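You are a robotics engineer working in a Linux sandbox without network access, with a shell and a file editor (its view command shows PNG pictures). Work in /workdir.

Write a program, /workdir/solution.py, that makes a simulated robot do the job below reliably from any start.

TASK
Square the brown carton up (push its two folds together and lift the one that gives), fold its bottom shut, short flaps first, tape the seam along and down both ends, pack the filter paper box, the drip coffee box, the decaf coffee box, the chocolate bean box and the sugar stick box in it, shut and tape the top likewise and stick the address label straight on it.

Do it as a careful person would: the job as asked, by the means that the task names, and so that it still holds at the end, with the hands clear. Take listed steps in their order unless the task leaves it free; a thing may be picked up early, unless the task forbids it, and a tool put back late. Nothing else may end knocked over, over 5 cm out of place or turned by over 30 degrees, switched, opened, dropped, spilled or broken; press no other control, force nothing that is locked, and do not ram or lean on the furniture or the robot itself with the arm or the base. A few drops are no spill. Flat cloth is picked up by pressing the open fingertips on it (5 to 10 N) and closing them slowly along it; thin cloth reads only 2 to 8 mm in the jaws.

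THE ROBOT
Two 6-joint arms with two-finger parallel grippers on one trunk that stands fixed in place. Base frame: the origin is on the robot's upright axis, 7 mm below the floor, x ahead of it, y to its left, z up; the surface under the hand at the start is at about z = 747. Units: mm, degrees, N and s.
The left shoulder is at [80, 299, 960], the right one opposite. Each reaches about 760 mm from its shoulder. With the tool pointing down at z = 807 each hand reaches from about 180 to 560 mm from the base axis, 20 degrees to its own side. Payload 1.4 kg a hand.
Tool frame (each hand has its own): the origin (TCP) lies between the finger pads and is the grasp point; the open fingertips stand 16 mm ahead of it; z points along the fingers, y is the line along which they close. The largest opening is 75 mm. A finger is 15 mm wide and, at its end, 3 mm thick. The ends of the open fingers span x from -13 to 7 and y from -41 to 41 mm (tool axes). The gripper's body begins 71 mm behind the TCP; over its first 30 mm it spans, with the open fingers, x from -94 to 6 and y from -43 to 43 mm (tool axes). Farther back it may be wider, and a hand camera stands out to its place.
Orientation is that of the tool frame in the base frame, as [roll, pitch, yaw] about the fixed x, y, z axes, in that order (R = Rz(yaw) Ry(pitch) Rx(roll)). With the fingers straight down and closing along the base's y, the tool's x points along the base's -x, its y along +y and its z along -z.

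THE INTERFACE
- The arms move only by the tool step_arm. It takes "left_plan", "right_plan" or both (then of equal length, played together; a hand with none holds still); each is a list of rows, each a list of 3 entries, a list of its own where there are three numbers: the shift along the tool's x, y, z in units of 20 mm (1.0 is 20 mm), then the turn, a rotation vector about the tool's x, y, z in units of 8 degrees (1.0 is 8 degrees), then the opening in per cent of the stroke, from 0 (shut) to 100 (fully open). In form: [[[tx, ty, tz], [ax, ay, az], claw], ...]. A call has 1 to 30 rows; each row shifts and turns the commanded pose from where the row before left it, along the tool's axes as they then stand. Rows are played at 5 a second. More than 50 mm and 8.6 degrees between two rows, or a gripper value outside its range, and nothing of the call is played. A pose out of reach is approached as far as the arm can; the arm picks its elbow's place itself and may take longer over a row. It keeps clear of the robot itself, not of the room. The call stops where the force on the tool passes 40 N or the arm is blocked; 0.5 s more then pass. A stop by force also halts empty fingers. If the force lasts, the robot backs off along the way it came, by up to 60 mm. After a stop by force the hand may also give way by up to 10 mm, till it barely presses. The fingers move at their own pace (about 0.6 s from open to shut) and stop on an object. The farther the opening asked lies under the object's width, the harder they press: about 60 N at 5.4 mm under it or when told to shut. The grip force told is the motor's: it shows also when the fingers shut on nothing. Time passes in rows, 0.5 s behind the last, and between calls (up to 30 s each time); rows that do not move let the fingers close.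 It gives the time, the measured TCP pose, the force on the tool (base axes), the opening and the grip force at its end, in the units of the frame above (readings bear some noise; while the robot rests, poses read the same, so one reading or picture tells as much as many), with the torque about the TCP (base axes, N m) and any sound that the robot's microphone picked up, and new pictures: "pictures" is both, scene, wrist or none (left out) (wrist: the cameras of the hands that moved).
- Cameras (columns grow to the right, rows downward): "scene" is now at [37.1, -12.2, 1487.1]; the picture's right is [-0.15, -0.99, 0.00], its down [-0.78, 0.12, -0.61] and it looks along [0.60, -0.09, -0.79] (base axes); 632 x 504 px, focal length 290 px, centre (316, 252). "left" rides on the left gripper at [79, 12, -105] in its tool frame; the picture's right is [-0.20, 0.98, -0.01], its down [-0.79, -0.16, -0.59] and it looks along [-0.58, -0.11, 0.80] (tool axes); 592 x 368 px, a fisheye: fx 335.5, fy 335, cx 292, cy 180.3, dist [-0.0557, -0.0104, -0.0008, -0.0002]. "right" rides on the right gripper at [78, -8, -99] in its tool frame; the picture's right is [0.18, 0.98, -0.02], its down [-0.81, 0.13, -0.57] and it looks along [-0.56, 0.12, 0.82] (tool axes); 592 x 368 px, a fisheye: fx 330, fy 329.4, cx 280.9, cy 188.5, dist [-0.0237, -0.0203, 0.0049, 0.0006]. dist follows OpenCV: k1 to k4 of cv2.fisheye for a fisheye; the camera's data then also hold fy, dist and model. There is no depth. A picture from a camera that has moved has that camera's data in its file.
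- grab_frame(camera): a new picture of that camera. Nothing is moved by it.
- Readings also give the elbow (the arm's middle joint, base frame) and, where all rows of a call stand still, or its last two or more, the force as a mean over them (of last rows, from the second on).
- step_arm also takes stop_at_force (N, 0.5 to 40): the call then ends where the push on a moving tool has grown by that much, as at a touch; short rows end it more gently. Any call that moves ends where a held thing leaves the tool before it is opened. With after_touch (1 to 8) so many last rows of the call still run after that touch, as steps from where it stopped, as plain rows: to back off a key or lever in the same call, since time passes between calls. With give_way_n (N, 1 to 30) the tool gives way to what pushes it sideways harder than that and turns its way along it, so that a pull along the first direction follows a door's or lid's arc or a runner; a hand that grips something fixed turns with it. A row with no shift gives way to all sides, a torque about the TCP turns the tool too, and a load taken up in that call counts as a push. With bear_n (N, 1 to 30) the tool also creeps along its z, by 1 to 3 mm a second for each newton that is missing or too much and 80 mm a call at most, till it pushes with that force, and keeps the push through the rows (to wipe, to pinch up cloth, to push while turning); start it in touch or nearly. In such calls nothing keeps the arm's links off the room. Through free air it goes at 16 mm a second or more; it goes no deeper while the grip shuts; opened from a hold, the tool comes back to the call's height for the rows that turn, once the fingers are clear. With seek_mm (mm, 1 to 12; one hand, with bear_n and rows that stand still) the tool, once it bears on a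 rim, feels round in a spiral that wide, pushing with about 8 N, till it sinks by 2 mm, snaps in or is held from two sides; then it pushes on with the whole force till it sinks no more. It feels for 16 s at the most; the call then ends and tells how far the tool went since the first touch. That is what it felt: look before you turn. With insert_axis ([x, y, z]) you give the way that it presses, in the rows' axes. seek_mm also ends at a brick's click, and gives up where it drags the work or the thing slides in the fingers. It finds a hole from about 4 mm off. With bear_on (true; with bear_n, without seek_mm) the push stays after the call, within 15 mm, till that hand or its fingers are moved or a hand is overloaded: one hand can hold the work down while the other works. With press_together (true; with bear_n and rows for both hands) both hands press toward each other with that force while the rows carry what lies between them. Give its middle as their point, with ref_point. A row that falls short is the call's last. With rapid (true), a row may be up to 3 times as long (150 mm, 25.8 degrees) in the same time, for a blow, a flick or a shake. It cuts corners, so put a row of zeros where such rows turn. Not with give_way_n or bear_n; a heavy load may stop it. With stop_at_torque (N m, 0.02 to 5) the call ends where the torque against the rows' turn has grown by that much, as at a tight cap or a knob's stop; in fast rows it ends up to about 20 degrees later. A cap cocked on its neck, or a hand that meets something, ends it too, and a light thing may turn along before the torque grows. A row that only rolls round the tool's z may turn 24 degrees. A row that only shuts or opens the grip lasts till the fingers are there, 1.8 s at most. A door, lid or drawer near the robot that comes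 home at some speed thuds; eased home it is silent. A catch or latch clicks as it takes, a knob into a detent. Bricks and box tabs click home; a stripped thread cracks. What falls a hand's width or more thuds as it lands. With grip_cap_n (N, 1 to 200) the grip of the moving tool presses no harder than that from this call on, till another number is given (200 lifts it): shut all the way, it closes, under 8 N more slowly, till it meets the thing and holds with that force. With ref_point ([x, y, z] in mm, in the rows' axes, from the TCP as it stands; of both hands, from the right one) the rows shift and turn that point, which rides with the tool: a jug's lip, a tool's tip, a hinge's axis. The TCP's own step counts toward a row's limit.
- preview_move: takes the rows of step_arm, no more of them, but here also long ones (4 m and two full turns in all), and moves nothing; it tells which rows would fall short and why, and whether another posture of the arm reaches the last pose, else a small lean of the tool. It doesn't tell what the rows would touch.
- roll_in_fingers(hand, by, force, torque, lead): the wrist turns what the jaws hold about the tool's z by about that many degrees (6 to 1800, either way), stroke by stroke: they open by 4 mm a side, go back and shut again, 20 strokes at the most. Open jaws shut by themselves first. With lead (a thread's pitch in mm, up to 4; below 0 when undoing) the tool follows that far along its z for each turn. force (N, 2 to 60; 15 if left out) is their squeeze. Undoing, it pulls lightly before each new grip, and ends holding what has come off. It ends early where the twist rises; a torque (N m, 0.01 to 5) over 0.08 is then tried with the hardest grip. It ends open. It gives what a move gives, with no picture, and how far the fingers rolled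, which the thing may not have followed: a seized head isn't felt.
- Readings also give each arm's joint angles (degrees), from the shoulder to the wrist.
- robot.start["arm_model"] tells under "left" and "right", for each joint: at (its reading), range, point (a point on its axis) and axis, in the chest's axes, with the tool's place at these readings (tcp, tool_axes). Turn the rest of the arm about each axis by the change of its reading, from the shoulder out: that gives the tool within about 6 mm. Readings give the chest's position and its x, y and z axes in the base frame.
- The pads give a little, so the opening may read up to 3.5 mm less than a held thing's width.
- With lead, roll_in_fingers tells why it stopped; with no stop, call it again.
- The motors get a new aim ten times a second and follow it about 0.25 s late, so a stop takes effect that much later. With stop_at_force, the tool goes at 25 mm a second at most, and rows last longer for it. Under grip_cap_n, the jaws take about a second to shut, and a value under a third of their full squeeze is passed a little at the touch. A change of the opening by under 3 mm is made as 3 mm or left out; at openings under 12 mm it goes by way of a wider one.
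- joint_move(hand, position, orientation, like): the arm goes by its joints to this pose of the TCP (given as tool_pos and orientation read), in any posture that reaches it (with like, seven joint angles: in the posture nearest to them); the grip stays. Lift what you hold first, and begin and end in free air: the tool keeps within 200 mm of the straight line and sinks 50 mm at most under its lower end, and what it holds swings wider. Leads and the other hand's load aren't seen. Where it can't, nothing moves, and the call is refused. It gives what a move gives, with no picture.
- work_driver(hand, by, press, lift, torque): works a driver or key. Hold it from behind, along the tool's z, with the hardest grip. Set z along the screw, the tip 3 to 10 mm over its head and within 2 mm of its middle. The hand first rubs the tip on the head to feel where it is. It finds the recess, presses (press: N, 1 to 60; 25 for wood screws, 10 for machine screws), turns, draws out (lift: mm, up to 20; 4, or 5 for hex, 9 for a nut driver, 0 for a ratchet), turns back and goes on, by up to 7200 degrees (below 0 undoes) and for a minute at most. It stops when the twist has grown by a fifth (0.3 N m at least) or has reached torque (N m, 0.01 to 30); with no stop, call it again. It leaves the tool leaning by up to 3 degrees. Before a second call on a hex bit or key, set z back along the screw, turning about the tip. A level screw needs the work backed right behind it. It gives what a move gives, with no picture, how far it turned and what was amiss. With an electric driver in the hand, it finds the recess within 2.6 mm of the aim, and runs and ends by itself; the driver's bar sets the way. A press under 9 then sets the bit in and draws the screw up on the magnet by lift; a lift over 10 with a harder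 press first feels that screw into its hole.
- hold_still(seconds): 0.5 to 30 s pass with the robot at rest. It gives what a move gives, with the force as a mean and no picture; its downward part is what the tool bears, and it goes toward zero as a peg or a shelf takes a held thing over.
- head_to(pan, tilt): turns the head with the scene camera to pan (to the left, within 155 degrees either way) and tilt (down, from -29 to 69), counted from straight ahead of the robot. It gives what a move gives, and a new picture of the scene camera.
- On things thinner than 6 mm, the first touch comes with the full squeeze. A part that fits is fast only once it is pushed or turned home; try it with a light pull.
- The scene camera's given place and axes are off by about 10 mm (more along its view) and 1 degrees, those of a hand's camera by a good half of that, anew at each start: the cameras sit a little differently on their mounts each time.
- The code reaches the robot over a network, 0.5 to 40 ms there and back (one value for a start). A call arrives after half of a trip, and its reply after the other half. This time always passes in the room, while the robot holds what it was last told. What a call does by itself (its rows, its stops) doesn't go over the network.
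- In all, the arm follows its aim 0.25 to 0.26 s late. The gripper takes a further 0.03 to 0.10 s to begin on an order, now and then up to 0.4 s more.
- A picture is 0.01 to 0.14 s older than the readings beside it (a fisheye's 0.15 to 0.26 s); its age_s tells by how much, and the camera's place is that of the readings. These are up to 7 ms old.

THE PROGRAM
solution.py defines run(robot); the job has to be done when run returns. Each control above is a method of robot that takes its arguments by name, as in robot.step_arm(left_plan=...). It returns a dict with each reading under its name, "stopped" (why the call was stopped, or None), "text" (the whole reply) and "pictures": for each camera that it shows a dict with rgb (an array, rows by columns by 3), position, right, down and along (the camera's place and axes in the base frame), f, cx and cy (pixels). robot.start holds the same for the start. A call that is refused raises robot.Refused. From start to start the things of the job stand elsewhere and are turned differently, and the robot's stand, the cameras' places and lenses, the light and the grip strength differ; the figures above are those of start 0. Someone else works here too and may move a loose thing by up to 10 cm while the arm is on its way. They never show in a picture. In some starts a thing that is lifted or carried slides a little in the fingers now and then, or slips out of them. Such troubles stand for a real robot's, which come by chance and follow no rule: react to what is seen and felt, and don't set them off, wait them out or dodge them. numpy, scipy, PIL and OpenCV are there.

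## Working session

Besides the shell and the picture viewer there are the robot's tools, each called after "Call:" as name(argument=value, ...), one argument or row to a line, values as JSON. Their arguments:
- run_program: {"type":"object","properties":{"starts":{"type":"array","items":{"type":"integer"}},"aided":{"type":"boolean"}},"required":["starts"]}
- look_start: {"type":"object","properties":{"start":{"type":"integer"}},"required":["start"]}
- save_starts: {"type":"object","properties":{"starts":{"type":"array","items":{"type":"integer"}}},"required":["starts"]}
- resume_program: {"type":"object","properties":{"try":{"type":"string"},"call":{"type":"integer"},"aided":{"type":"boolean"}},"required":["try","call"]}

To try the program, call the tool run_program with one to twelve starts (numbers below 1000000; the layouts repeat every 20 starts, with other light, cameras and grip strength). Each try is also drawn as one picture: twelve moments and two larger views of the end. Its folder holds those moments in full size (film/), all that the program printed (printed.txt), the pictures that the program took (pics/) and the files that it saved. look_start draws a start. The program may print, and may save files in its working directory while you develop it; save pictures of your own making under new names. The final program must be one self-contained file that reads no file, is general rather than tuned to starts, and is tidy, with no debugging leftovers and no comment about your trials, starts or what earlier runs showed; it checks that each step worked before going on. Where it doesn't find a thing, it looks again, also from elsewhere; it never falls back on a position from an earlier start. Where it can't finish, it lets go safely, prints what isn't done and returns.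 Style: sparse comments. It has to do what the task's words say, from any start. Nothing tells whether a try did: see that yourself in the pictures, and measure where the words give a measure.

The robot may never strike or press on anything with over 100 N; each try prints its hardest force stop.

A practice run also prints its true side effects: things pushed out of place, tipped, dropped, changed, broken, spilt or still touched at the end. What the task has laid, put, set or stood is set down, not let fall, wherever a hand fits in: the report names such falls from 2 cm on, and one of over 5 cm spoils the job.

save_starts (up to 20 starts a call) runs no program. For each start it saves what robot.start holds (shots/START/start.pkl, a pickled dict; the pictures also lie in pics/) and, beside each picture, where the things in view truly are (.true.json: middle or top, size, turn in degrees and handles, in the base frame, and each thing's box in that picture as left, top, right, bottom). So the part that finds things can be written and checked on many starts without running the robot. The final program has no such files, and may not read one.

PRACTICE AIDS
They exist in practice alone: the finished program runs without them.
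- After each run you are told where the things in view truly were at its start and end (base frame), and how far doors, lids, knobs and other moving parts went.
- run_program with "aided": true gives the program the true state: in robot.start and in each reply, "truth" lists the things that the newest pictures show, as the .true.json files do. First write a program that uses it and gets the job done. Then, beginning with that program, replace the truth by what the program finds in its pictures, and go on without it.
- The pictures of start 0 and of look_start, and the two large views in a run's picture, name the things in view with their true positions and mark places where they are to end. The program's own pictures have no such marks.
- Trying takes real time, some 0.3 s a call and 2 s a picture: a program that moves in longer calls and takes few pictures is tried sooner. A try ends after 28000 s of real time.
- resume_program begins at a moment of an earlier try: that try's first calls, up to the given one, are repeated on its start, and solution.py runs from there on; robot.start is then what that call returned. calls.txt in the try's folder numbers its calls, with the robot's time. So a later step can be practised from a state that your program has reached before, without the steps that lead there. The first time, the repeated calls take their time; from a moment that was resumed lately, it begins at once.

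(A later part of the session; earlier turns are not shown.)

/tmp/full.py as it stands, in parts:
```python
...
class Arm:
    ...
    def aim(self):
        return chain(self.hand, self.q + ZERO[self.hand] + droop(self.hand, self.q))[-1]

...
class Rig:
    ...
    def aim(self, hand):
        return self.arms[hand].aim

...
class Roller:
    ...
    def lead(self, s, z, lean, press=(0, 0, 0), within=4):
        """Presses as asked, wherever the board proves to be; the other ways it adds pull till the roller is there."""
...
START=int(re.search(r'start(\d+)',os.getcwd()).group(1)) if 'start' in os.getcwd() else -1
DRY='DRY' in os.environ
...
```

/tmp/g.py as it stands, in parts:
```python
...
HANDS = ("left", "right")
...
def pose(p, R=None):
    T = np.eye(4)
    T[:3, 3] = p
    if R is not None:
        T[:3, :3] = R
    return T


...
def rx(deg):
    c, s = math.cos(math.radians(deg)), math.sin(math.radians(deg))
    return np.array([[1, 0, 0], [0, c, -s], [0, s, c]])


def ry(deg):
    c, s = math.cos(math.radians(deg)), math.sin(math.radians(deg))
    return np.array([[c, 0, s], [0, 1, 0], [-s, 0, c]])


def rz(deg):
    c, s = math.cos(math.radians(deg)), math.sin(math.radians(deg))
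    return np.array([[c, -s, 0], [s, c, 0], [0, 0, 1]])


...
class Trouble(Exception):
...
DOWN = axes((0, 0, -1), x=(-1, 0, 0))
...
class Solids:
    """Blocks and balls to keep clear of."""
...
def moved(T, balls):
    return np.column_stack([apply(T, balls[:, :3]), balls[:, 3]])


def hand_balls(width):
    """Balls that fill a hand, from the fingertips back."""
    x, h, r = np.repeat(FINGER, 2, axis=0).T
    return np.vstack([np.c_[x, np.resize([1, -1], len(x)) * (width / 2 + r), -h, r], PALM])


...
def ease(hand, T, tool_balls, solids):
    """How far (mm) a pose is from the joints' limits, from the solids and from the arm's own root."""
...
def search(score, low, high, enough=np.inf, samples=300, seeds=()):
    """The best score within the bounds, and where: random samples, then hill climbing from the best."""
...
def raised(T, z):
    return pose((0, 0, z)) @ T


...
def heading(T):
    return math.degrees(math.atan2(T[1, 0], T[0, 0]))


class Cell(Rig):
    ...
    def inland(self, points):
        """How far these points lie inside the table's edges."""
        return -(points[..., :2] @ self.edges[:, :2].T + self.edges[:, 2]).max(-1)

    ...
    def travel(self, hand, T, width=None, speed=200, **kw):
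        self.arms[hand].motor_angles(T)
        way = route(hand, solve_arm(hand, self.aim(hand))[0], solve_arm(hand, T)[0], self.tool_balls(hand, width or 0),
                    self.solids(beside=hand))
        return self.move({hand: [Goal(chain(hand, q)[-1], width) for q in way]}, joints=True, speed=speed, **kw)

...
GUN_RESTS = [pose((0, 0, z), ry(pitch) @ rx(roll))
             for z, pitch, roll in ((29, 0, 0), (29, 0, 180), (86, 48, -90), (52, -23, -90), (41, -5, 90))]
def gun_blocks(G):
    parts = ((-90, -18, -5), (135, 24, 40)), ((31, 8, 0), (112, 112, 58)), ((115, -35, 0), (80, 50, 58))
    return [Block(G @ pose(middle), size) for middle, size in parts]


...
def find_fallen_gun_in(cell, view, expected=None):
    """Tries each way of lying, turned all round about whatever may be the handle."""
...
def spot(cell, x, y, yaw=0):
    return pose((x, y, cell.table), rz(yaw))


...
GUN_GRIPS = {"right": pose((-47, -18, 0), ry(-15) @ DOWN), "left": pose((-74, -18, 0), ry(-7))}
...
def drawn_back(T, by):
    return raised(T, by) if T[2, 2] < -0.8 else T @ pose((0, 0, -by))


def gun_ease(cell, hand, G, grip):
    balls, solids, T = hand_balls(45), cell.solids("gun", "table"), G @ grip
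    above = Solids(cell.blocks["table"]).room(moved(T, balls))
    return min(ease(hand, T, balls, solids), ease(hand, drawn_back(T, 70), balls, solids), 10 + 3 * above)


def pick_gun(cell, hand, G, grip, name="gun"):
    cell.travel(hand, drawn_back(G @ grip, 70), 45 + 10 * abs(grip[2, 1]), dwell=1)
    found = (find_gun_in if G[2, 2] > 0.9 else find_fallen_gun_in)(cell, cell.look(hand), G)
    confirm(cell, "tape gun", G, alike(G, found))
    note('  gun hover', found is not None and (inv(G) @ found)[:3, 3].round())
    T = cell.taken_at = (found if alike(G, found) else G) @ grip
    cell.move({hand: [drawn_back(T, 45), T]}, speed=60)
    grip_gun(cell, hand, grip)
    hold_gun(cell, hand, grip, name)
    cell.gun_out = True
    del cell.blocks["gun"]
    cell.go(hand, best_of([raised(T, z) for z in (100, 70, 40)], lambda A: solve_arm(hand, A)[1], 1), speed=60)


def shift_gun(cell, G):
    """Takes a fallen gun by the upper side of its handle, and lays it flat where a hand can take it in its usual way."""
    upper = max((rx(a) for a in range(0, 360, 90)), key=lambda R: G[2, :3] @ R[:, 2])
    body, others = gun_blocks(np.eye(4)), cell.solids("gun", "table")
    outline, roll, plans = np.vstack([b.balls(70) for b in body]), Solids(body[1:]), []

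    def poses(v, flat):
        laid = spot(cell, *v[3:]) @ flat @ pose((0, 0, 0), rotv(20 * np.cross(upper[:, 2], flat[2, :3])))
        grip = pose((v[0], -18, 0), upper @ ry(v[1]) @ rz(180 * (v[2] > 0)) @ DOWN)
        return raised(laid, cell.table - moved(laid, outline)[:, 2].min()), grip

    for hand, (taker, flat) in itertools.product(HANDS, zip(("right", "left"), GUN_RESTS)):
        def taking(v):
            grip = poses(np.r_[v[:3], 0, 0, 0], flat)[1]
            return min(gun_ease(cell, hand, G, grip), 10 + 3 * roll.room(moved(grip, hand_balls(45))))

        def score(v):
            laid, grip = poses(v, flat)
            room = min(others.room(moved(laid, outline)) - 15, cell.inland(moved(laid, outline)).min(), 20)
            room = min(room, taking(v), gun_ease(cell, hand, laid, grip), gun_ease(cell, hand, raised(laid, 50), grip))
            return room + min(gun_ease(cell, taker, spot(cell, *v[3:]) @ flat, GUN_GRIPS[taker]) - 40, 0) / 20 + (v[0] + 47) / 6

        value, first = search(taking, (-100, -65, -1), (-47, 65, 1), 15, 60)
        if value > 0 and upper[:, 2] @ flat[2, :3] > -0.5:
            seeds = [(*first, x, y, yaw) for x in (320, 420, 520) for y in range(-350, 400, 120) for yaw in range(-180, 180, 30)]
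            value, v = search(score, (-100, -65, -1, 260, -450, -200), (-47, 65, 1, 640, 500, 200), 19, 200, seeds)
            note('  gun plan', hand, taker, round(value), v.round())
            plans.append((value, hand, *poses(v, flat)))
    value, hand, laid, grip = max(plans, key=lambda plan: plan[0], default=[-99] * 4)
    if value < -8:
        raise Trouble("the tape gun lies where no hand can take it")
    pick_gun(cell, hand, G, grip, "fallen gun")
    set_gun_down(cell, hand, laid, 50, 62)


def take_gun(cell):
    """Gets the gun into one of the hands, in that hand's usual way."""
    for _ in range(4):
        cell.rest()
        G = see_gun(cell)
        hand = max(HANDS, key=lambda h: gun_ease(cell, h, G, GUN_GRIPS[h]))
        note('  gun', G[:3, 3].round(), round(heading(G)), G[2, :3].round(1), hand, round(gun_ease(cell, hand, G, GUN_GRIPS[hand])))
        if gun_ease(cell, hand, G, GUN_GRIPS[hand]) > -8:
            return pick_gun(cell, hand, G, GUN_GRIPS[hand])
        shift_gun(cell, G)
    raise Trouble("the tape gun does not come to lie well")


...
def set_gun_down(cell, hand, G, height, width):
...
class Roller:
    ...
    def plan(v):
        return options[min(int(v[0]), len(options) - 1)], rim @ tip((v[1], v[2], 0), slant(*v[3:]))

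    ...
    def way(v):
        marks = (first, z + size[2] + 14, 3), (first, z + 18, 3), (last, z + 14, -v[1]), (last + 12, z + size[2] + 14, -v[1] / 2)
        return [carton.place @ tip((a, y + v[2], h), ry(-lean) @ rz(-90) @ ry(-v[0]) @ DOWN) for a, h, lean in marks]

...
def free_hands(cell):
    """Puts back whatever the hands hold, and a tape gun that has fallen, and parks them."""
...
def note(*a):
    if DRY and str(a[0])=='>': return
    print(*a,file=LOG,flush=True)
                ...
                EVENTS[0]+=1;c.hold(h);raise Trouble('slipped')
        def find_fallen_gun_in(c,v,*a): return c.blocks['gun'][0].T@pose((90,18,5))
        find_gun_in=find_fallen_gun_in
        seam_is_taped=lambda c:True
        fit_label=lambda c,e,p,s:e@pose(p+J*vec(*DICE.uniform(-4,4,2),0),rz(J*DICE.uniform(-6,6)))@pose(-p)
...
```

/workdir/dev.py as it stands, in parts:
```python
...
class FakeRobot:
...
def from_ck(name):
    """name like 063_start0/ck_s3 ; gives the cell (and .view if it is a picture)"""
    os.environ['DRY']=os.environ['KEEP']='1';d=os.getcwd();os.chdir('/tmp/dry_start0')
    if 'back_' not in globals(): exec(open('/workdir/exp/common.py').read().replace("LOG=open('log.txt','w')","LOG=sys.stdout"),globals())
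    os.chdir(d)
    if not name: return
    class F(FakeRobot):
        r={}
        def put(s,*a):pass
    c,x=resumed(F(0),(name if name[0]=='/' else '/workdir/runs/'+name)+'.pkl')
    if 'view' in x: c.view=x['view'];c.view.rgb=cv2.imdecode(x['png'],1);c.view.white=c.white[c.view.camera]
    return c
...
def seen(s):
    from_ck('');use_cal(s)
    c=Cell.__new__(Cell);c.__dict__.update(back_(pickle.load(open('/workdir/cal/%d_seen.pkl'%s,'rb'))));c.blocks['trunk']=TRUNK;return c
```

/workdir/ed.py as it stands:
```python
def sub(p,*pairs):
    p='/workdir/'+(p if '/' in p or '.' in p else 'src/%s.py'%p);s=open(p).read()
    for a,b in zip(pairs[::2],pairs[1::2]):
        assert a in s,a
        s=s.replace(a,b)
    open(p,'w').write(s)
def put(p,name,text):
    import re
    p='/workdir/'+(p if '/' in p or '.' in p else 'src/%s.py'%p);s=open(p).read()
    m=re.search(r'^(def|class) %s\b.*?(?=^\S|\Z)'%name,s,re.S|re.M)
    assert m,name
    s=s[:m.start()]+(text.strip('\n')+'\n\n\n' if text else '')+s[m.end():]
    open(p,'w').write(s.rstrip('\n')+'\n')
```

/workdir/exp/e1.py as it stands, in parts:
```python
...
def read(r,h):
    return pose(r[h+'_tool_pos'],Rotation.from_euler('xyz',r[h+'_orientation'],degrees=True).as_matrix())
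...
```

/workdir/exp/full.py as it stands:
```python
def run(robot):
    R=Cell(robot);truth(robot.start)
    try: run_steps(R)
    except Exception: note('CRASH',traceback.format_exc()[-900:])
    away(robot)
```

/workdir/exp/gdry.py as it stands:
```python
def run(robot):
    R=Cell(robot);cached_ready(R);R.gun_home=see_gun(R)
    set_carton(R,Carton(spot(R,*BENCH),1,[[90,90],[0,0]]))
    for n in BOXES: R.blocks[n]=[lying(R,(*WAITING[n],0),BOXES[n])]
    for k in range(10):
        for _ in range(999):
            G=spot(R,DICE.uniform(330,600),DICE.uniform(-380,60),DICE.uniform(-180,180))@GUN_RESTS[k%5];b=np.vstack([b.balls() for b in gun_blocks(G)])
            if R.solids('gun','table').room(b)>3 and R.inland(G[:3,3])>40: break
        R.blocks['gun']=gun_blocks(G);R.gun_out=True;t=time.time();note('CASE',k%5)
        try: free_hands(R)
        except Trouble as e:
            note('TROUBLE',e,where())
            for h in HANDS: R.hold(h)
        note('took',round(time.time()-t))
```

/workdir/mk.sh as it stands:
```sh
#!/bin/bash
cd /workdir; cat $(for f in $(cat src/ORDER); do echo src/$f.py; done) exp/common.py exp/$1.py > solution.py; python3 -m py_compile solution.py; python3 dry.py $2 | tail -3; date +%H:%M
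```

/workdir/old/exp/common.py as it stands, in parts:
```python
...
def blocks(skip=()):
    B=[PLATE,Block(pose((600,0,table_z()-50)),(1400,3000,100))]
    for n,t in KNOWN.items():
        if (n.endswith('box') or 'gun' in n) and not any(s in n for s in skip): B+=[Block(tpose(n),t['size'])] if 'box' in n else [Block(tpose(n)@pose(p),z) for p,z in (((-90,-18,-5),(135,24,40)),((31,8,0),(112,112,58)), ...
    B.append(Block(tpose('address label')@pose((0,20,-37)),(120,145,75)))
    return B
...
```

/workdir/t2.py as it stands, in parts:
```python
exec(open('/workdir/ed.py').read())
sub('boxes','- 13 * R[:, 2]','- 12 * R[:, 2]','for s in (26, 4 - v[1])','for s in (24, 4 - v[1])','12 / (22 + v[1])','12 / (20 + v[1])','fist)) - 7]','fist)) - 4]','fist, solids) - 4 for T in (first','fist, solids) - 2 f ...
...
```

```bash
cd /workdir && cat > /tmp/e.py <<'E'
exec(open('/workdir/ed.py').read())
put('tape','gun_ease','''
def about_handle(angle):
    return pose((0, -18, 0), rx(angle)) @ pose((0, 18, 0))


def gun_ease(cell, hand, G, grip, cant=0):
    """A hand that leans to the side by cant tips the gun so far as it shuts on the handle."""
    balls, solids, T = hand_balls(45), cell.solids("gun", "table"), G @ about_handle(cant) @ grip
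    near = Solids(cell.blocks["table"] + gun_blocks(G)[1:]).room(moved(T, balls))
    return min(15, ease(hand, T, balls, solids), ease(hand, drawn_back(T, 70), balls, solids), 10 + 3 * near) - abs(cant) / 5
''')
sub('tape','''def pick_gun(cell, hand, G, grip, name="gun"):
    cell.travel(hand, drawn_back(G @ grip, 70),''','''def pick_gun(cell, hand, G, grip, cant, name="gun"):
    cell.travel(hand, drawn_back(G @ about_handle(cant) @ grip, 70),''','else G) @ grip','else G) @ about_handle(cant) @ grip')
put('tape','shift_gun','''
def shift_gun(cell, G):
    """Takes a fallen gun by the upper side of its handle, and lays it flat where a hand can take it in its usual way."""
    upper, others, plans = max((rx(a) for a in range(0, 360, 90)), key=lambda R: G[2, :3] @ R[:, 2]), cell.solids("gun", "table"), []
    outline = np.vstack([b.balls(70) for b in gun_blocks(np.eye(4))])
    low, high = (-110, -65, -1, -32, -35, 260, -450, -200), (-47, 65, 1, 32, 35, 640, 500, 200)

    def grip(v):
        return pose((v[0], -18, 0), upper @ ry(v[1]) @ rz(180 * (v[2] > 0)) @ DOWN)

    def laid(v, flat):
        L = spot(cell, *v[5:]) @ flat @ about_handle(v[4])
        return raised(L, cell.table - moved(L, outline)[:, 2].min())

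    for hand, (taker, flat) in itertools.product(HANDS, zip(("right", "left"), GUN_RESTS)):
        def taking(v):
            return gun_ease(cell, hand, G, grip(v), v[3]) + (v[0] + 47) / 8

        def score(v):
            L, later = laid(v, flat), gun_ease(cell, taker, spot(cell, *v[5:]) @ flat, GUN_GRIPS[taker])
            room = min(others.room(moved(L, outline)) - 20, cell.inland(L[:3, 3]) - 70, 10 - abs(v[4]) / 8)
            return min(room, taking(v), *(gun_ease(cell, hand, raised(L, z), grip(v)) for z in (0, 50))) + (later + taking(v)) / 20

        value, first = search(taking, low[:4], high[:4], 14, 100)
        if value > -5 and upper[:, 2] @ flat[2, :3] > -0.5:
            cant = 20 * np.cross(upper[:, 2], flat[2, :3])[0]
            places = itertools.product((340, 420, 500, 580), range(-350, 400, 100), range(-180, 180, 30))
            value, v = search(score, low, high, 11, 100, [(*first, cant, *place) for place in places])
            note('  gun plan', hand, taker, round(value), v.round())
            plans.append((value, hand, laid(v, flat), grip(v), v[3]))
    value, hand, L, grip, cant = max(plans, key=lambda plan: plan[0], default=[-99] * 5)
    if value < -12:
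        raise Trouble("the tape gun lies where no hand can take it")
    pick_gun(cell, hand, G, grip, cant, "fallen gun")
    set_gun_down(cell, hand, L, 50, 62)
''')
sub('tape','''        hand = max(HANDS, key=lambda h: gun_ease(cell, h, G, GUN_GRIPS[h]))
        note('  gun', G[:3, 3].round(), round(heading(G)), G[2, :3].round(1), hand, round(gun_ease(cell, hand, G, GUN_GRIPS[hand])))
        if gun_ease(cell, hand, G, GUN_GRIPS[hand]) > -8:
            return pick_gun(cell, hand, G, GUN_GRIPS[hand])
''','''        value, hand, cant = max((gun_ease(cell, h, G, GUN_GRIPS[h], a), h, a) for h in HANDS for a in (0, -10, 10, -20, 20))
        note('  gun', G[:3, 3].round(), round(heading(G)), G[2, :3].round(1), hand, round(value), cant)
        if value > -8:
            return pick_gun(cell, hand, G, GUN_GRIPS[hand], cant)
''','''    value, hand, L, grip, cant = max(plans''','''    value, hand, L, v = max(plans''','laid(v, flat), grip(v), v[3]))','laid(v, flat), v))','default=[-99] * 5','default=[-99] * 4','G, grip, cant, "fallen gun")','G, grip(v), v[3], "fallen gun")')
sub('exp/common.py',"def find_fallen_gun_in(c,v,*a): return c.blocks['gun'][0].T@pose((90,18,5))","""def find_fallen_gun_in(c,v,*a):
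            G=c.blocks['gun'][0].T@pose((90,18,5))
            return G if abs(G[2,2])<.5 else spot(c,*G[:2,3],heading(G))@GUN_RESTS[int(G[2,2]<0)]""")
E
python3 /tmp/e.py; cat > gd.sh <<'E'
cat $(for f in $(cat src/ORDER); do echo src/$f.py; done) exp/common.py exp/gdry.py > /tmp/g.py; for s in $@; do OMP_NUM_THREADS=1 SOL=/tmp/g.py python3 dry.py $s 2>&1 | grep -B8 Error & done; wait; for s in $@; do grep -v 'gun plan\|hover' /tmp/dry_start$s/log.txt | sed -E 's/ +/ /g; s/\. / /g; s/\[ /[/g; s/\.\]/]/g; s/\[[^]]*\] (left|right)/\1/; s/ [0-9]+\]/]/; s/free_hands.*//; s/the tape gun//' | tr '\n' ' ' | sed 's/CASE/\n/g; s/ gun//g' | cut -c1-260; done
E
bash gd.sh 2001 2004; cat > /tmp/a.py <<'E'
exec(open('/workdir/dev.py').read())
for s in range(20):
    c=seen(s);print([round(gun_ease(c,'right',c.gun_home,GUN_GRIPS['right'],a)) for a in (0,10,-10)],end=' ')
E
python3 /tmp/a.py
```

```text
table 739 
 0  [385 -171] 166 right -123 20  [504 -229] -54 right 7 20 took 8 
 1  [480 -203] 127 right -206 20  [313 -156] -124 left 15 0 took 2 
 2  [360 -127] 118 right -115 20  [586 -274] -89 right 7 20 took 14 
 3  [541 -38] -8 left -191 -20  [527 -161] -57 right 7 20 took 16 
 4  [456 -142] 45 left -34 20  [460 -99] 11 left 15 0 took 8 
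 0  [346 -56] -66 right -1 10 took 0 
 1  [361 -155] 168 left -129 20  [313 -156] -124 left 15 0 took 4 
 2  [534 -188] -171 left -2 -20 took 0 
 3  [508 -197] 176 left -137 0 TROUBLE  lies where no hand can take it  took 1 
 4  [564 -233] 71 left -136 10  [338 -52] 149 right -6 0 took 8 
table 746 
 0  [478 -357] 29 right 7 20 took 0 
 1  [375 -113] 120 left -144 0  [319 -109] -147 left 10 0 took 5 
 2  [584 -127] -156 left -19 -20  [554 -236] -102 right -2 10  edge 0.2 take_gun pick_gun travel  edge 0.1   edge 0.1 take_gun pick_gun grip_gun  edge 0.1 take_gun pick_gun go took 14 
 3  [558 -315] -67 left -163 -20  [554 -236] -102 right -2 10  edge 0.2 take_gun pick_gun travel  edge 0.1   edge 0.1 take_gun pick_gun grip_gun  edge 0.1 take_gun pick_gun go took 14 
 4  [597 -277] 5 left -109 10  [543 -306] 90 right -6 0 took 8 
 0  [534 -337] 67 right -6 0 took 0 
 1  [517 -56] -125 left -27 20  [327 -85] -156 left 10 0 took 5 
 2  [377 -28] -174 left -44 -20  [534 -178] -91 right 2 20 took 15 
 3  [572 -299] 59 right -114 20  [569 -288] -105 right 5 20 took 7 
 4  [421 -113] -159 right -150 -20  [592 -237] 56 right -6 0 took 8 
[-6, -1, -15] [-6, -1, -15] [-6, -1, -15] [-6, -1, -15] [-6, -1, -15] [-6, -1, -15] [-6, -1, -15] [-6, -1, -15] [-6, -1, -15] [-6, -1, -15] [-6, -5, -15] [-6, -1, -15] [-6, -1, -15] [-6, -1, -15] [-6, -2, -15] [-6, -1, -15] [-6, -1, -15] [-6, -1, -15] [-6, -6, -15] [-6, -1, -15] 
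```

```bash
cd /workdir && cat > /tmp/e.py <<'E'
exec(open('/workdir/ed.py').read())
sub('tape','''    near = Solids(cell.blocks["table"] + gun_blocks(G)[1:]).room(moved(T, balls))
''','''    near = min(Solids(cell.blocks["table"]).room(moved(T, balls)), Solids(gun_blocks(G)[1:]).room(moved(T, balls)) + 7)
''')
E
python3 /tmp/e.py; bash gd.sh 2001 2004;python3 /tmp/a.py
```

```text
table 739 
 0  [385 -171] 166 right -123 20  [340 -150] 120 right 15 0 took 3 
 1  [480 -203] 127 right -206 20  [313 -156] -124 left 15 0 took 2 
 2  [360 -127] 118 right -115 20  [572 -281] -94 right 15 0 took 15 
 3  [541 -38] -8 left -191 -20  [537 -212] -71 right 15 0 took 16 
 4  [456 -142] 45 left -34 20  [453 -224] 18 right 15 0 took 8 
 0  [346 -56] -66 right 0 10 took 0 
 1  [361 -155] 168 left -129 20  [313 -156] -124 left 15 0 took 3 
 2  [534 -188] -171 left -2 -20 took 0 
 3  [508 -197] 176 left -137 0 TROUBLE  lies where no hand can take it  took 1 
 4  [564 -233] 71 left -136 10  [329 -90] 139 right 15 0 took 8 
table 746 
 0  [478 -357] 29 right 13 10 took 0 
 1  [375 -113] 120 left -144 0  [420 -112] 14 left 15 0 took 3 
 2  [584 -127] -156 left -19 -20  [530 -208] -95 right 15 0 took 15 
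 3  [558 -315] -67 left -163 -20  [560 -123] -16 right 15 0 took 15 
 4  [597 -277] 5 left -109 10  [606 -286] 19 right 15 0 took 9 
 0  [534 -337] 67 right 15 0 took 0 
 1  [517 -56] -125 left -27 20  [370 -91] -154 left -2 10 took 5 
 2  [377 -28] -174 left -44 -20  [535 -178] -77 right 15 0 took 17 
 3  [572 -299] 59 right -114 20  [560 -123] -16 right 15 0 took 8 
 4  [421 -113] -159 right -150 -20  [560 -137] 72 right 15 0 took 16 
[15, 6, 6] [15, 10, 6] [15, 12, 6] [15, 13, 6] [15, 13, 6] [15, 13, 6] [15, 13, 6] [15, 13, 6] [15, 13, 6] [13, 11, 6] [-2, -5, -3] [15, 13, 6] [15, 13, 6] [15, 13, 6] [11, -2, 6] [15, 13, 6] [15, 13, 6] [15, 13, 6] [8, -6, 4] [15, 13, 6] 
```

```bash
cd /workdir && cat > exp/drop.py <<'E'
SCEN=[('run_tape','end + 110','left',.15),('run_tape','end + 110','left',.5),('run_tape','end + 110','left',.95),('start_tape','travel("left"','left',.95),
      ('set_gun_down','travel(','right',.95),('pass_gun','travel(giver','right',.15),('pass_gun','travel(giver','left',.1),('run_tape','lead(102','left',.6)]
DONE=set();_play2=Rig.play
def play2(R,paths,**kw):
    end=R.carton.turns//2 if R.carton else 0
    f,text,h,share=SCEN[(START+3*end)%8]
    if not DRY and end not in DONE and h in paths and R.holding[h]=='gun' and any(s.name==f and text in s.line for s in traceback.extract_stack()):
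        DONE.add(end);k=max(1,int(share*len(paths[h])));_play2(R,{g:p[:k] for g,p in paths.items()},**kw)
        load=R.arms[h].load;R.arms[h].load=(0.0,np.zeros(3))
        try:
            _play2(R,{h:[(R.aim(h),50,R.arms[h].push)]*6});_play2(R,{h:[(R.aim(h),0,R.arms[h].push)]*4})
        except Trouble as e: note('(',e)
        R.arms[h].load=load;R.arms[h].width=0
        raise Trouble('TEST DROP %d'%((START+3*end)%8))
    return _play2(R,paths,**kw)
Rig.play=play2
E
cat exp/full.py >> exp/drop.py; sed -i 's/^TRIES=4/TRIES=5/' exp/common.py; ./mk.sh drop 1 | tail -2; rm -rf old/src_081; cp -r src old/src_081
```

```text
dry ok
13:12
```

Call:
run_program(
  starts=[5,220,248,241,19,233,262,263,266,267,270,274],
  aided=true,
)

```text
start 5: the program ran to its end; ended at 2209 s after 1237 calls; force stops 0; side effects: none; picture: runs/081_start5/film.png
truly, at the start (base frame, mm): brown carton middle [448.0, -3.0, 739.0], turned -103.0 degrees; filter paper box middle [717.0, 216.0, 751.0], turned 69.0 degrees; brown carton inside top [405.0, 7.0, 816.0], turned -103.0 degrees; drip coffee box middle [381.0, 185.0, 757.0], turned -86.0 degrees; decaf coffee box middle [511.0, 231.0, 757.0], turned 34.0 degrees; chocolate bean box middle [672.0, 30.0, 754.0], turned 59.0 degrees; sugar stick box middle [629.0, -82.0, 752.0], turned 164.0 degrees; address label middle [453.0, -534.0, 812.0], turned -120.0 degrees; brown carton back bottom flap middle [329.0, -130.0, 748.0], turned to 0.0 degrees (shut 90.0, open 0.0); brown carton right bottom flap middle [325.0, -165.0, 742.0], turned to -0.0 degrees (shut 90.0, open 0.0); brown carton back wall middle [415.0, -149.0, 748.0], turned to 178.0 degrees (shut 90.0, open 0.0); brown carton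 front bottom flap middle [362.0, 16.0, 739.0], turned to 0.0 degrees (shut 90.0, open 0.0); brown carton left bottom flap middle [373.0, 50.0, 746.0], turned to 0.0 degrees (shut 90.0, open 0.0); brown carton back top flap middle [502.0, -169.0, 748.0], turned to 0.0 degrees (shut 90.0, open 0.0); brown carton left wall middle [456.0, 31.0, 746.0], turned to 2.0 degrees (shut 90.0, open 0.0); brown carton front top flap middle [535.0, -23.0, 739.0], turned to 0.0 degrees (shut 90.0, open 0.0)
truly, at the end (base frame, mm): address label middle [453.0, -534.0, 812.0], turned -120.0 degrees; label feeder middle [481.0, -551.0, 775.0], turned -120.0 degrees; red tape gun middle [490.0, -361.0, 766.0], turned -10.0 degrees; roast sample tin middle [328.0, -820.0, 768.0], turned -97.0 degrees
truly, parts that move: brown carton back bottom flap turns from 90 (shut) to 0 (open) degrees: 0 at the start, -1.4 to 90.6 on the way, 90.1 at the end; brown carton right bottom flap turns from 90 (shut) to 0 (open) degrees: -0 at the start, -0 to 169 on the way, 89.8 at the end; brown carton back wall turns from 90 (shut) to 0 (open) degrees: 178 at the start, 45 to 178 on the way, 89.1 at the end; brown carton front bottom flap turns from 90 (shut) to 0 (open) degrees: 0 at the start, -5.5 to 90.7 on the way, 90.1 at the end; brown carton left bottom flap turns from 90 (shut) to 0 (open) degrees: 0 at the start, 0 to 163.1 on the way, 89.8 at the end; brown carton back top flap turns from 90 (shut) to 0 (open) degrees: 0 at the start, -0.2 to 90.3 on the way, 90.3 at the end; brown carton left wall turns from 90 (shut) to 0 (open) degrees: 2 at the start, 2 to 135 on the way, 90.9 at the end; brown carton front top flap turns from 90 (shut) to 0 (open) degrees: 0 at the start,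 -0.2 to 90.3 on the way, 90.3 at the end
Trouble: TEST DROP 5.
Trouble: stopped in row 17 (right hand): the held thing left the tool; the commanded pose is now the measured one.
Trouble: the tape does not take on the carton.
Trouble: the tape does not take on the carton.
Trouble: stopped in row 6 (right hand): the held thing left the tool; the commanded pose is now the measured one.
Trouble: TEST DROP 0.
Trouble: the tape does not take on the carton.

start 220: the program ran to its end; ended at 871 s after 419 calls; force stops 0; side effects: none; picture: runs/081_start220/film.png
truly, at the start (base frame, mm): brown carton middle [436.0, 54.0, 739.0], turned -94.0 degrees; filter paper box middle [618.0, 102.0, 751.0], turned 123.0 degrees; brown carton inside top [392.0, 57.0, 816.0], turned -94.0 degrees; drip coffee box middle [556.0, 224.0, 757.0], turned -10.0 degrees; decaf coffee box middle [620.0, 367.0, 757.0], turned 90.0 degrees; chocolate bean box middle [439.0, 298.0, 754.0], turned 178.0 degrees; sugar stick box middle [324.0, 360.0, 752.0], turned 8.0 degrees; address label middle [374.0, -428.0, 812.0], turned -94.0 degrees; brown carton back bottom flap middle [338.0, -90.0, 748.0], turned to 0.0 degrees (shut 90.0, open 0.0); brown carton left bottom flap middle [354.0, 95.0, 745.0], turned to 0.0 degrees (shut 90.0, open 0.0); brown carton front bottom flap middle [348.0, 60.0, 739.0], turned to 0.0 degrees (shut 90.0, open 0.0); brown carton left wall middle [439.0, 89.0, 745.0], turned to 2.0 degrees (shut 90.0, open 0.0); brown carton back wall middle [427.0, -95.0, 748.0], turned to 178.0 degrees (shut 90.0, open 0.0); brown carton left top flap middle [523.0, 84.0, 745.0], turned to 0.0 degrees (shut 90.0, open 0.0); brown carton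 back top flap middle [516.0, -101.0, 748.0], turned to 0.0 degrees (shut 90.0, open 0.0); brown carton front top flap middle [525.0, 49.0, 739.0], turned to 0.0 degrees (shut 90.0, open 0.0)
truly, at the end (base frame, mm): address label middle [374.0, -428.0, 812.0], turned -94.0 degrees; label feeder middle [407.0, -430.0, 775.0], turned -94.0 degrees; roast sample tin middle [350.0, -766.0, 768.0], turned -94.0 degrees; red tape gun middle [472.0, -284.0, 766.0], turned 7.0 degrees; riser knob middle [440.0, -768.0, 746.0], turned -94.0 degrees; roast sample tin middle [345.0, -841.0, 768.0], turned -94.0 degrees
truly, parts that move: brown carton back bottom flap turns from 90 (shut) to 0 (open) degrees: 0 at the start, -1.4 to 90.7 on the way, 53.5 at the end; brown carton left bottom flap turns from 90 (shut) to 0 (open) degrees: 0 at the start, 0 to 164.7 on the way, 98.1 at the end; brown carton front bottom flap turns from 90 (shut) to 0 (open) degrees: 0 at the start, -4.7 to 91.1 on the way, 53.7 at the end; brown carton left wall turns from 90 (shut) to 0 (open) degrees: 2 at the start, 2 to 135 on the way, 92.4 at the end; brown carton back wall turns from 90 (shut) to 0 (open) degrees: 178 at the start, 45 to 178 on the way, 92.6 at the end; brown carton left top flap turns from 90 (shut) to 0 (open) degrees: 0 at the start, 0 to 0 on the way, -0 at the end; brown carton back top flap turns from 90 (shut) to 0 (open) degrees: 0 at the start, -0.2 to 1.4 on the way, 1.4 at the end; brown carton front top flap turns from 90 (shut) to 0 (open) degrees: 0 at the start, -0.1 to 1.9 on the way, -0.1 at the end
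Trouble: the filter paper box is not where it was.
Trouble: the tape does not take on the carton.
Trouble: TEST DROP 4.
Trouble: an arm fell short of its goal.
Trouble: the tape gun is not where it was.
Trouble: the right hand missed the tape gun's handle.

start 248: the program ran to its end; ended at 1750 s after 876 calls; force stops 0; side effects: none; picture: runs/081_start248/film.png
truly, at the start (base frame, mm): filter paper box middle [657.0, -17.0, 760.0], turned 79.0 degrees; brown carton inside top [455.0, 143.0, 824.0], turned -115.0 degrees; drip coffee box middle [442.0, 455.0, 766.0], turned -165.0 degrees; decaf coffee box middle [717.0, 367.0, 766.0], turned -49.0 degrees; chocolate bean box middle [690.0, 193.0, 763.0], turned 107.0 degrees; sugar stick box middle [381.0, 359.0, 761.0], turned 69.0 degrees; address label middle [367.0, -433.0, 821.0], turned -115.0 degrees; label feeder middle [397.0, -447.0, 783.0], turned -115.0 degrees; red tape gun middle [463.0, -267.0, 775.0], turned -16.0 degrees; brown carton left bottom flap middle [434.0, 192.0, 754.0], turned to 0.0 degrees (shut 90.0, open 0.0); brown carton front bottom flap middle [415.0, 161.0, 747.0], turned to 0.0 degrees (shut 90.0, open 0.0); brown carton left wall middle [511.0, 156.0, 754.0], turned to 2.0 degrees (shut 90.0, open 0.0); brown carton back bottom flap middle [353.0, 25.0, 756.0], turned to 0.0 degrees (shut 90.0, open 0.0); brown carton right bottom flap middle [341.0, -8.0, 750.0], turned to -0.0 degrees (shut 90.0, open 0.0); brown carton back wall middle [433.0, -12.0, 756.0], turned to 178.0 degrees (shut 90.0, open 0.0); brown carton left top flap middle [588.0, 120.0, 754.0], turned to 0.0 degrees (shut 90.0, open 0.0)
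truly, at the end (base frame, mm): address label middle [367.0, -433.0, 821.0], turned -115.0 degrees; red tape gun middle [440.0, 585.0, 775.0], turned -128.0 degrees; label feeder middle [397.0, -447.0, 783.0], turned -115.0 degrees; slate coaster middle [480.0, 767.0, 750.0], turned -3.0 degrees; size sign middle [591.0, 743.0, 781.0], turned -115.0 degrees; roast sample tin middle [421.0, -752.0, 777.0], turned -92.0 degrees
truly, parts that move: brown carton left bottom flap turns from 90 (shut) to 0 (open) degrees: 0 at the start, 0 to 164.9 on the way, 90 at the end; brown carton front bottom flap turns from 90 (shut) to 0 (open) degrees: 0 at the start, -4.1 to 90.7 on the way, 90.1 at the end; brown carton left wall turns from 90 (shut) to 0 (open) degrees: 2 at the start, 2 to 135 on the way, 91.1 at the end; brown carton back bottom flap turns from 90 (shut) to 0 (open) degrees: 0 at the start, -1.4 to 90.6 on the way, 90.1 at the end; brown carton right bottom flap turns from 90 (shut) to 0 (open) degrees: -0 at the start, -0 to 168.7 on the way, 89.7 at the end; brown carton back wall turns from 90 (shut) to 0 (open) degrees: 178 at the start, 45 to 178 on the way, 88.9 at the end; brown carton left top flap turns from 90 (shut) to 0 (open) degrees: 0 at the start, 0 to 111.8 on the way, 88 at the end; brown carton right wall turns from 90 (shut) to 0 (open) degrees: 2 at the start, 2 to 135 on the way, 91.1 at the end
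Trouble: TEST DROP 0.
Trouble: TEST DROP 3.
Trouble: the tape gun is not where it was.
Trouble: the tape gun is not where it was.
Trouble: the left hand missed the tape gun's handle.
Trouble: the left hand missed the tape gun's handle.
Trouble: the left hand missed the tape gun's handle.

start 241: the program ran to its end; ended at 834 s after 390 calls; force stops 0; side effects: none; picture: runs/081_start241/film.png
truly, at the start (base frame, mm): brown carton middle [354.0, 103.0, 741.0], turned -84.0 degrees; filter paper box middle [308.0, 304.0, 754.0], turned 111.0 degrees; brown carton inside top [310.0, 98.0, 818.0], turned -84.0 degrees; drip coffee box middle [225.0, 457.0, 760.0], turned -135.0 degrees; decaf coffee box middle [415.0, 260.0, 760.0], turned 167.0 degrees; chocolate bean box middle [363.0, 435.0, 757.0], turned 42.0 degrees; sugar stick box middle [210.0, 302.0, 755.0], turned -25.0 degrees; address label middle [371.0, -383.0, 815.0], turned -84.0 degrees; brown carton back bottom flap middle [281.0, -55.0, 750.0], turned to 0.0 degrees (shut 90.0, open 0.0); brown carton front bottom flap middle [266.0, 94.0, 741.0], turned to 0.0 degrees (shut 90.0, open 0.0); brown carton back wall middle [369.0, -46.0, 750.0], turned to 178.0 degrees (shut 90.0, open 0.0); brown carton left bottom flap middle [266.0, 129.0, 748.0], turned to 0.0 degrees (shut 90.0, open 0.0); brown carton left wall middle [351.0, 138.0, 748.0], turned to 2.0 degrees (shut 90.0, open 0.0); brown carton back top flap middle [458.0, -38.0, 750.0], turned to 0.0 degrees (shut 90.0, open 0.0); brown carton front top flap middle [443.0, 112.0, 741.0], turned to 0.0 degrees (shut 90.0, open 0.0); brown carton left top flap middle [435.0, 146.0, 748.0], turned to 0.0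 degrees (shut 90.0, open 0.0)
truly, at the end (base frame, mm): brown carton middle [389.0, 194.0, 866.0], turned -92.0 degrees; drip coffee box middle [225.0, 457.0, 760.0], turned -135.0 degrees; address label middle [371.0, -383.0, 815.0], turned -84.0 degrees; red tape gun middle [478.0, -160.0, 789.0], turned 72.0 degrees; label feeder middle [404.0, -380.0, 777.0], turned -84.0 degrees; brown carton right wall middle [463.0, 83.0, 866.0], turned to 92.2 degrees (shut 90.0, open 0.0); brown carton right top flap middle [462.0, 84.0, 781.0], turned to 1.4 degrees (shut 90.0, open 0.0); carton leaflet middle [719.0, 64.0, 872.0], turned -84.0 degrees; brown carton front bottom flap middle [427.0, 193.0, 916.0], turned to 90.6 degrees (shut 90.0, open 0.0)
truly, parts that move: brown carton back bottom flap turns from 90 (shut) to 0 (open) degrees: 0 at the start, -1.4 to 90.6 on the way, 90.5 at the end; brown carton front bottom flap turns from 90 (shut) to 0 (open) degrees: 0 at the start, -4.7 to 90.6 on the way, 90.6 at the end; brown carton back wall turns from 90 (shut) to 0 (open) degrees: 178 at the start, 45 to 178 on the way, 87.8 at the end; brown carton left bottom flap turns from 90 (shut) to 0 (open) degrees: 0 at the start, 0 to 165.1 on the way, 98.1 at the end; brown carton left wall turns from 90 (shut) to 0 (open) degrees: 2 at the start, 2 to 104.8 on the way, 92.2 at the end; brown carton back top flap turns from 90 (shut) to 0 (open) degrees: 0 at the start, 0 to 1.3 on the way, 0.7 at the end; brown carton front top flap turns from 90 (shut) to 0 (open) degrees: 0 at the start, -0.2 to 1.4 on the way, 0 at the end; brown carton left top flap turns from 90 (shut) to 0 (open) degrees: 0 at the start, 0 to 0 on the way, -0 at the end
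Trouble: TEST DROP 1.
Trouble: the tape gun is not where it was.
Trouble: the right hand missed the tape gun's handle.
Trouble: the right hand missed the tape gun's handle.
Trouble: the right hand missed the tape gun's handle.
Trouble: the tape gun is not where it was.

start 19: the program ran to its end; ended at 1577 s after 833 calls; force stops 0; side effects: none; picture: runs/081_start19/film.png
truly, at the start (base frame, mm): brown carton middle [453.0, 51.0, 751.0], turned -79.0 degrees; filter paper box middle [604.0, 338.0, 764.0], turned 106.0 degrees; brown carton inside top [409.0, 42.0, 828.0], turned -79.0 degrees; drip coffee box middle [490.0, 414.0, 770.0], turned -164.0 degrees; decaf coffee box middle [624.0, 152.0, 770.0], turned 144.0 degrees; chocolate bean box middle [452.0, 256.0, 767.0], turned 63.0 degrees; sugar stick box middle [346.0, 280.0, 765.0], turned 2.0 degrees; address label middle [488.0, -471.0, 825.0], turned -81.0 degrees; brown carton front bottom flap middle [366.0, 34.0, 751.0], turned to 0.0 degrees (shut 90.0, open 0.0); brown carton back bottom flap middle [394.0, -113.0, 761.0], turned to 0.0 degrees (shut 90.0, open 0.0); brown carton left bottom flap middle [363.0, 69.0, 758.0], turned to 0.0 degrees (shut 90.0, open 0.0); brown carton back wall middle [481.0, -96.0, 761.0], turned to 178.0 degrees (shut 90.0, open 0.0); brown carton left wall middle [447.0, 85.0, 758.0], turned to 2.0 degrees (shut 90.0, open 0.0); slate coaster middle [328.0, 694.0, 754.0], turned 24.0 degrees; brown carton front top flap middle [541.0, 67.0, 751.0], turned to 0.0 degrees (shut 90.0, open 0.0); brown carton left top flap middle [530.0, 101.0, 758.0], turned to 0.0 degrees (shut 90.0, open 0.0)
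truly, at the end (base frame, mm): address label middle [488.0, -471.0, 825.0], turned -81.0 degrees; red tape gun middle [489.0, 574.0, 779.0], turned -80.0 degrees; brown carton left wall middle [510.0, 241.0, 802.0], turned to 91.0 degrees (shut 90.0, open 0.0); slate coaster middle [328.0, 694.0, 754.0], turned 24.0 degrees; size sign middle [489.0, 776.0, 785.0], turned -87.0 degrees; label feeder middle [520.0, -465.0, 787.0], turned -81.0 degrees
truly, parts that move: brown carton front bottom flap turns from 90 (shut) to 0 (open) degrees: 0 at the start, -5 to 90.7 on the way, 90.1 at the end; brown carton back bottom flap turns from 90 (shut) to 0 (open) degrees: 0 at the start, -1.4 to 90.7 on the way, 90.1 at the end; brown carton left bottom flap turns from 90 (shut) to 0 (open) degrees: 0 at the start, 0 to 165.9 on the way, 90 at the end; brown carton back wall turns from 90 (shut) to 0 (open) degrees: 178 at the start, 45 to 178 on the way, 89 at the end; brown carton left wall turns from 90 (shut) to 0 (open) degrees: 2 at the start, 2 to 135 on the way, 91 at the end; brown carton front top flap turns from 90 (shut) to 0 (open) degrees: 0 at the start, -0.4 to 55.9 on the way, 27.2 at the end; brown carton left top flap turns from 90 (shut) to 0 (open) degrees: 0 at the start, 0 to 111.3 on the way, 87.8 at the end; brown carton back top flap turns from 90 (shut) to 0 (open) degrees: 0 at the start, 0 to 90.2 on the way, 50.6 at the end
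Trouble: TEST DROP 3.
Trouble: the tape does not take on the carton.
Trouble: TEST DROP 6.
Trouble: the tape gun is not where it was.
Trouble: the left hand missed the tape gun's handle.
Trouble: the left hand missed the tape gun's handle.
Trouble: the left hand missed the tape gun's handle.

start 233: the program ran to its end; ended at 1443 s after 730 calls; force stops 0; side effects: none; picture: runs/081_start233/film.png
truly, at the start (base frame, mm): brown carton middle [428.0, 175.0, 742.0], turned -72.0 degrees; filter paper box middle [425.0, 499.0, 755.0], turned -152.0 degrees; brown carton inside top [385.0, 161.0, 819.0], turned -72.0 degrees; drip coffee box middle [292.0, 434.0, 761.0], turned -10.0 degrees; decaf coffee box middle [433.0, 380.0, 761.0], turned 36.0 degrees; chocolate bean box middle [568.0, 323.0, 758.0], turned 143.0 degrees; sugar stick box middle [235.0, 265.0, 756.0], turned 68.0 degrees; address label middle [380.0, -372.0, 816.0], turned -72.0 degrees; brown carton back bottom flap middle [390.0, 5.0, 751.0], turned to 0.0 degrees (shut 90.0, open 0.0); brown carton front bottom flap middle [343.0, 148.0, 742.0], turned to 0.0 degrees (shut 90.0, open 0.0); brown carton left bottom flap middle [336.0, 182.0, 749.0], turned to 0.0 degrees (shut 90.0, open 0.0); brown carton back wall middle [474.0, 33.0, 751.0], turned to 178.0 degrees (shut 90.0, open 0.0); brown carton left wall middle [417.0, 208.0, 749.0], turned to 2.0 degrees (shut 90.0, open 0.0); red tape gun middle [466.0, -186.0, 770.0], turned 15.0 degrees; brown carton back top flap middle [559.0, 60.0, 751.0], turned to 0.0 degrees (shut 90.0, open 0.0); brown carton front top flap middle [512.0, 203.0, 742.0], turned to 0.0 degrees (shut 90.0, open 0.0)
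truly, at the end (base frame, mm): filter paper box middle [554.0, 334.0, 755.0], turned 165.0 degrees; decaf coffee box middle [496.0, 463.0, 761.0], turned 8.0 degrees; sugar stick box middle [607.0, 397.0, 756.0], turned 130.0 degrees; address label middle [380.0, -372.0, 816.0], turned -72.0 degrees; label feeder middle [412.0, -362.0, 778.0], turned -72.0 degrees; brown carton left top flap middle [458.0, 246.0, 878.0], turned to 1.3 degrees (shut 90.0, open 0.0); roast sample tin middle [416.0, -670.0, 772.0], turned -86.0 degrees; brown carton left wall middle [458.0, 247.0, 793.0], turned to 90.8 degrees (shut 90.0, open 0.0); brown carton back top flap middle [381.0, 136.0, 882.0], turned to 1.0 degrees (shut 90.0, open 0.0); roast sample tin middle [421.0, -745.0, 772.0], turned -86.0 degrees; brown carton back wall middle [381.0, 136.0, 793.0], turned to 89.2 degrees (shut 90.0, open 0.0)
truly, parts that move: brown carton back bottom flap turns from 90 (shut) to 0 (open) degrees: 0 at the start, -1.5 to 90.6 on the way, 90.4 at the end; brown carton front bottom flap turns from 90 (shut) to 0 (open) degrees: 0 at the start, -0.4 to 90.8 on the way, 90.5 at the end; brown carton left bottom flap turns from 90 (shut) to 0 (open) degrees: 0 at the start, 0 to 133.9 on the way, 91.5 at the end; brown carton back wall turns from 90 (shut) to 0 (open) degrees: 178 at the start, 45 to 178 on the way, 89.2 at the end; brown carton left wall turns from 90 (shut) to 0 (open) degrees: 2 at the start, 2 to 135 on the way, 90.8 at the end; brown carton back top flap turns from 90 (shut) to 0 (open) degrees: 0 at the start, -3.1 to 1.4 on the way, 1 at the end; brown carton front top flap turns from 90 (shut) to 0 (open) degrees: 0 at the start, -2.3 to 10.6 on the way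, 0.5 at the end; brown carton left top flap turns from 90 (shut) to 0 (open) degrees: 0 at the start, 0 to 1.3 on the way, 1.3 at the end
Trouble: the long flaps do not fold.
Trouble: TEST DROP 1.
Trouble: the right hand missed the tape gun's handle.
Trouble: the left hand missed the tape gun's handle.
Trouble: the right hand missed the tape gun's handle.
Trouble: stopped in row 23 (left hand): the held thing left the tool; the commanded pose is now the measured one.
Trouble: the filter paper box is not where it was.
Trouble: the left hand missed the filter paper box.
Trouble: the left hand missed the filter paper box.
Trouble: the left hand missed the filter paper box.

start 262: the program ran to its end; ended at 969 s after 487 calls; force stops 0; side effects: none; picture: runs/081_start262/film.png
truly, at the start (base frame, mm): brown carton middle [474.0, 69.0, 744.0], turned -86.0 degrees; filter paper box middle [576.0, 374.0, 756.0], turned -96.0 degrees; brown carton inside top [429.0, 66.0, 820.0], turned -86.0 degrees; drip coffee box middle [398.0, 393.0, 762.0], turned 10.0 degrees; decaf coffee box middle [638.0, 207.0, 762.0], turned 67.0 degrees; chocolate bean box middle [309.0, 209.0, 759.0], turned 112.0 degrees; sugar stick box middle [455.0, 257.0, 757.0], turned 112.0 degrees; address label middle [472.0, -417.0, 817.0], turned -86.0 degrees; brown carton back bottom flap middle [394.0, -86.0, 753.0], turned to 0.0 degrees (shut 90.0, open 0.0); brown carton front bottom flap middle [385.0, 63.0, 744.0], turned to 0.0 degrees (shut 90.0, open 0.0); brown carton left bottom flap middle [387.0, 98.0, 750.0], turned to 0.0 degrees (shut 90.0, open 0.0); slate coaster middle [390.0, 739.0, 746.0], turned -12.0 degrees; brown carton back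 wall middle [483.0, -81.0, 753.0], turned to 178.0 degrees (shut 90.0, open 0.0); brown carton left wall middle [471.0, 104.0, 750.0], turned to 2.0 degrees (shut 90.0, open 0.0); brown carton back top flap middle [571.0, -76.0, 753.0], turned to 0.0 degrees (shut 90.0, open 0.0); brown carton front top flap middle [562.0, 74.0, 744.0], turned to 0.0 degrees (shut 90.0, open 0.0)
truly, at the end (base frame, mm): brown carton middle [535.0, 130.0, 794.0], turned -91.0 degrees; filter paper box middle [587.0, 412.0, 756.0], turned -115.0 degrees; drip coffee box middle [393.0, 418.0, 762.0], turned 4.0 degrees; decaf coffee box middle [486.0, 457.0, 762.0], turned 118.0 degrees; sugar stick box middle [606.0, 482.0, 757.0], turned 157.0 degrees; address label middle [472.0, -417.0, 817.0], turned -86.0 degrees; brown carton left top flap middle [460.0, 245.0, 879.0], turned to 1.5 degrees (shut 90.0, open 0.0); label feeder middle [504.0, -415.0, 779.0], turned -86.0 degrees; brown carton left wall middle [460.0, 246.0, 794.0], turned to 92.4 degrees (shut 90.0, open 0.0); roast sample tin middle [489.0, -756.0, 773.0], turned -86.0 degrees; brown carton left bottom flap middle [458.0, 208.0, 751.0], turned to 95.3 degrees (shut 90.0, open 0.0)
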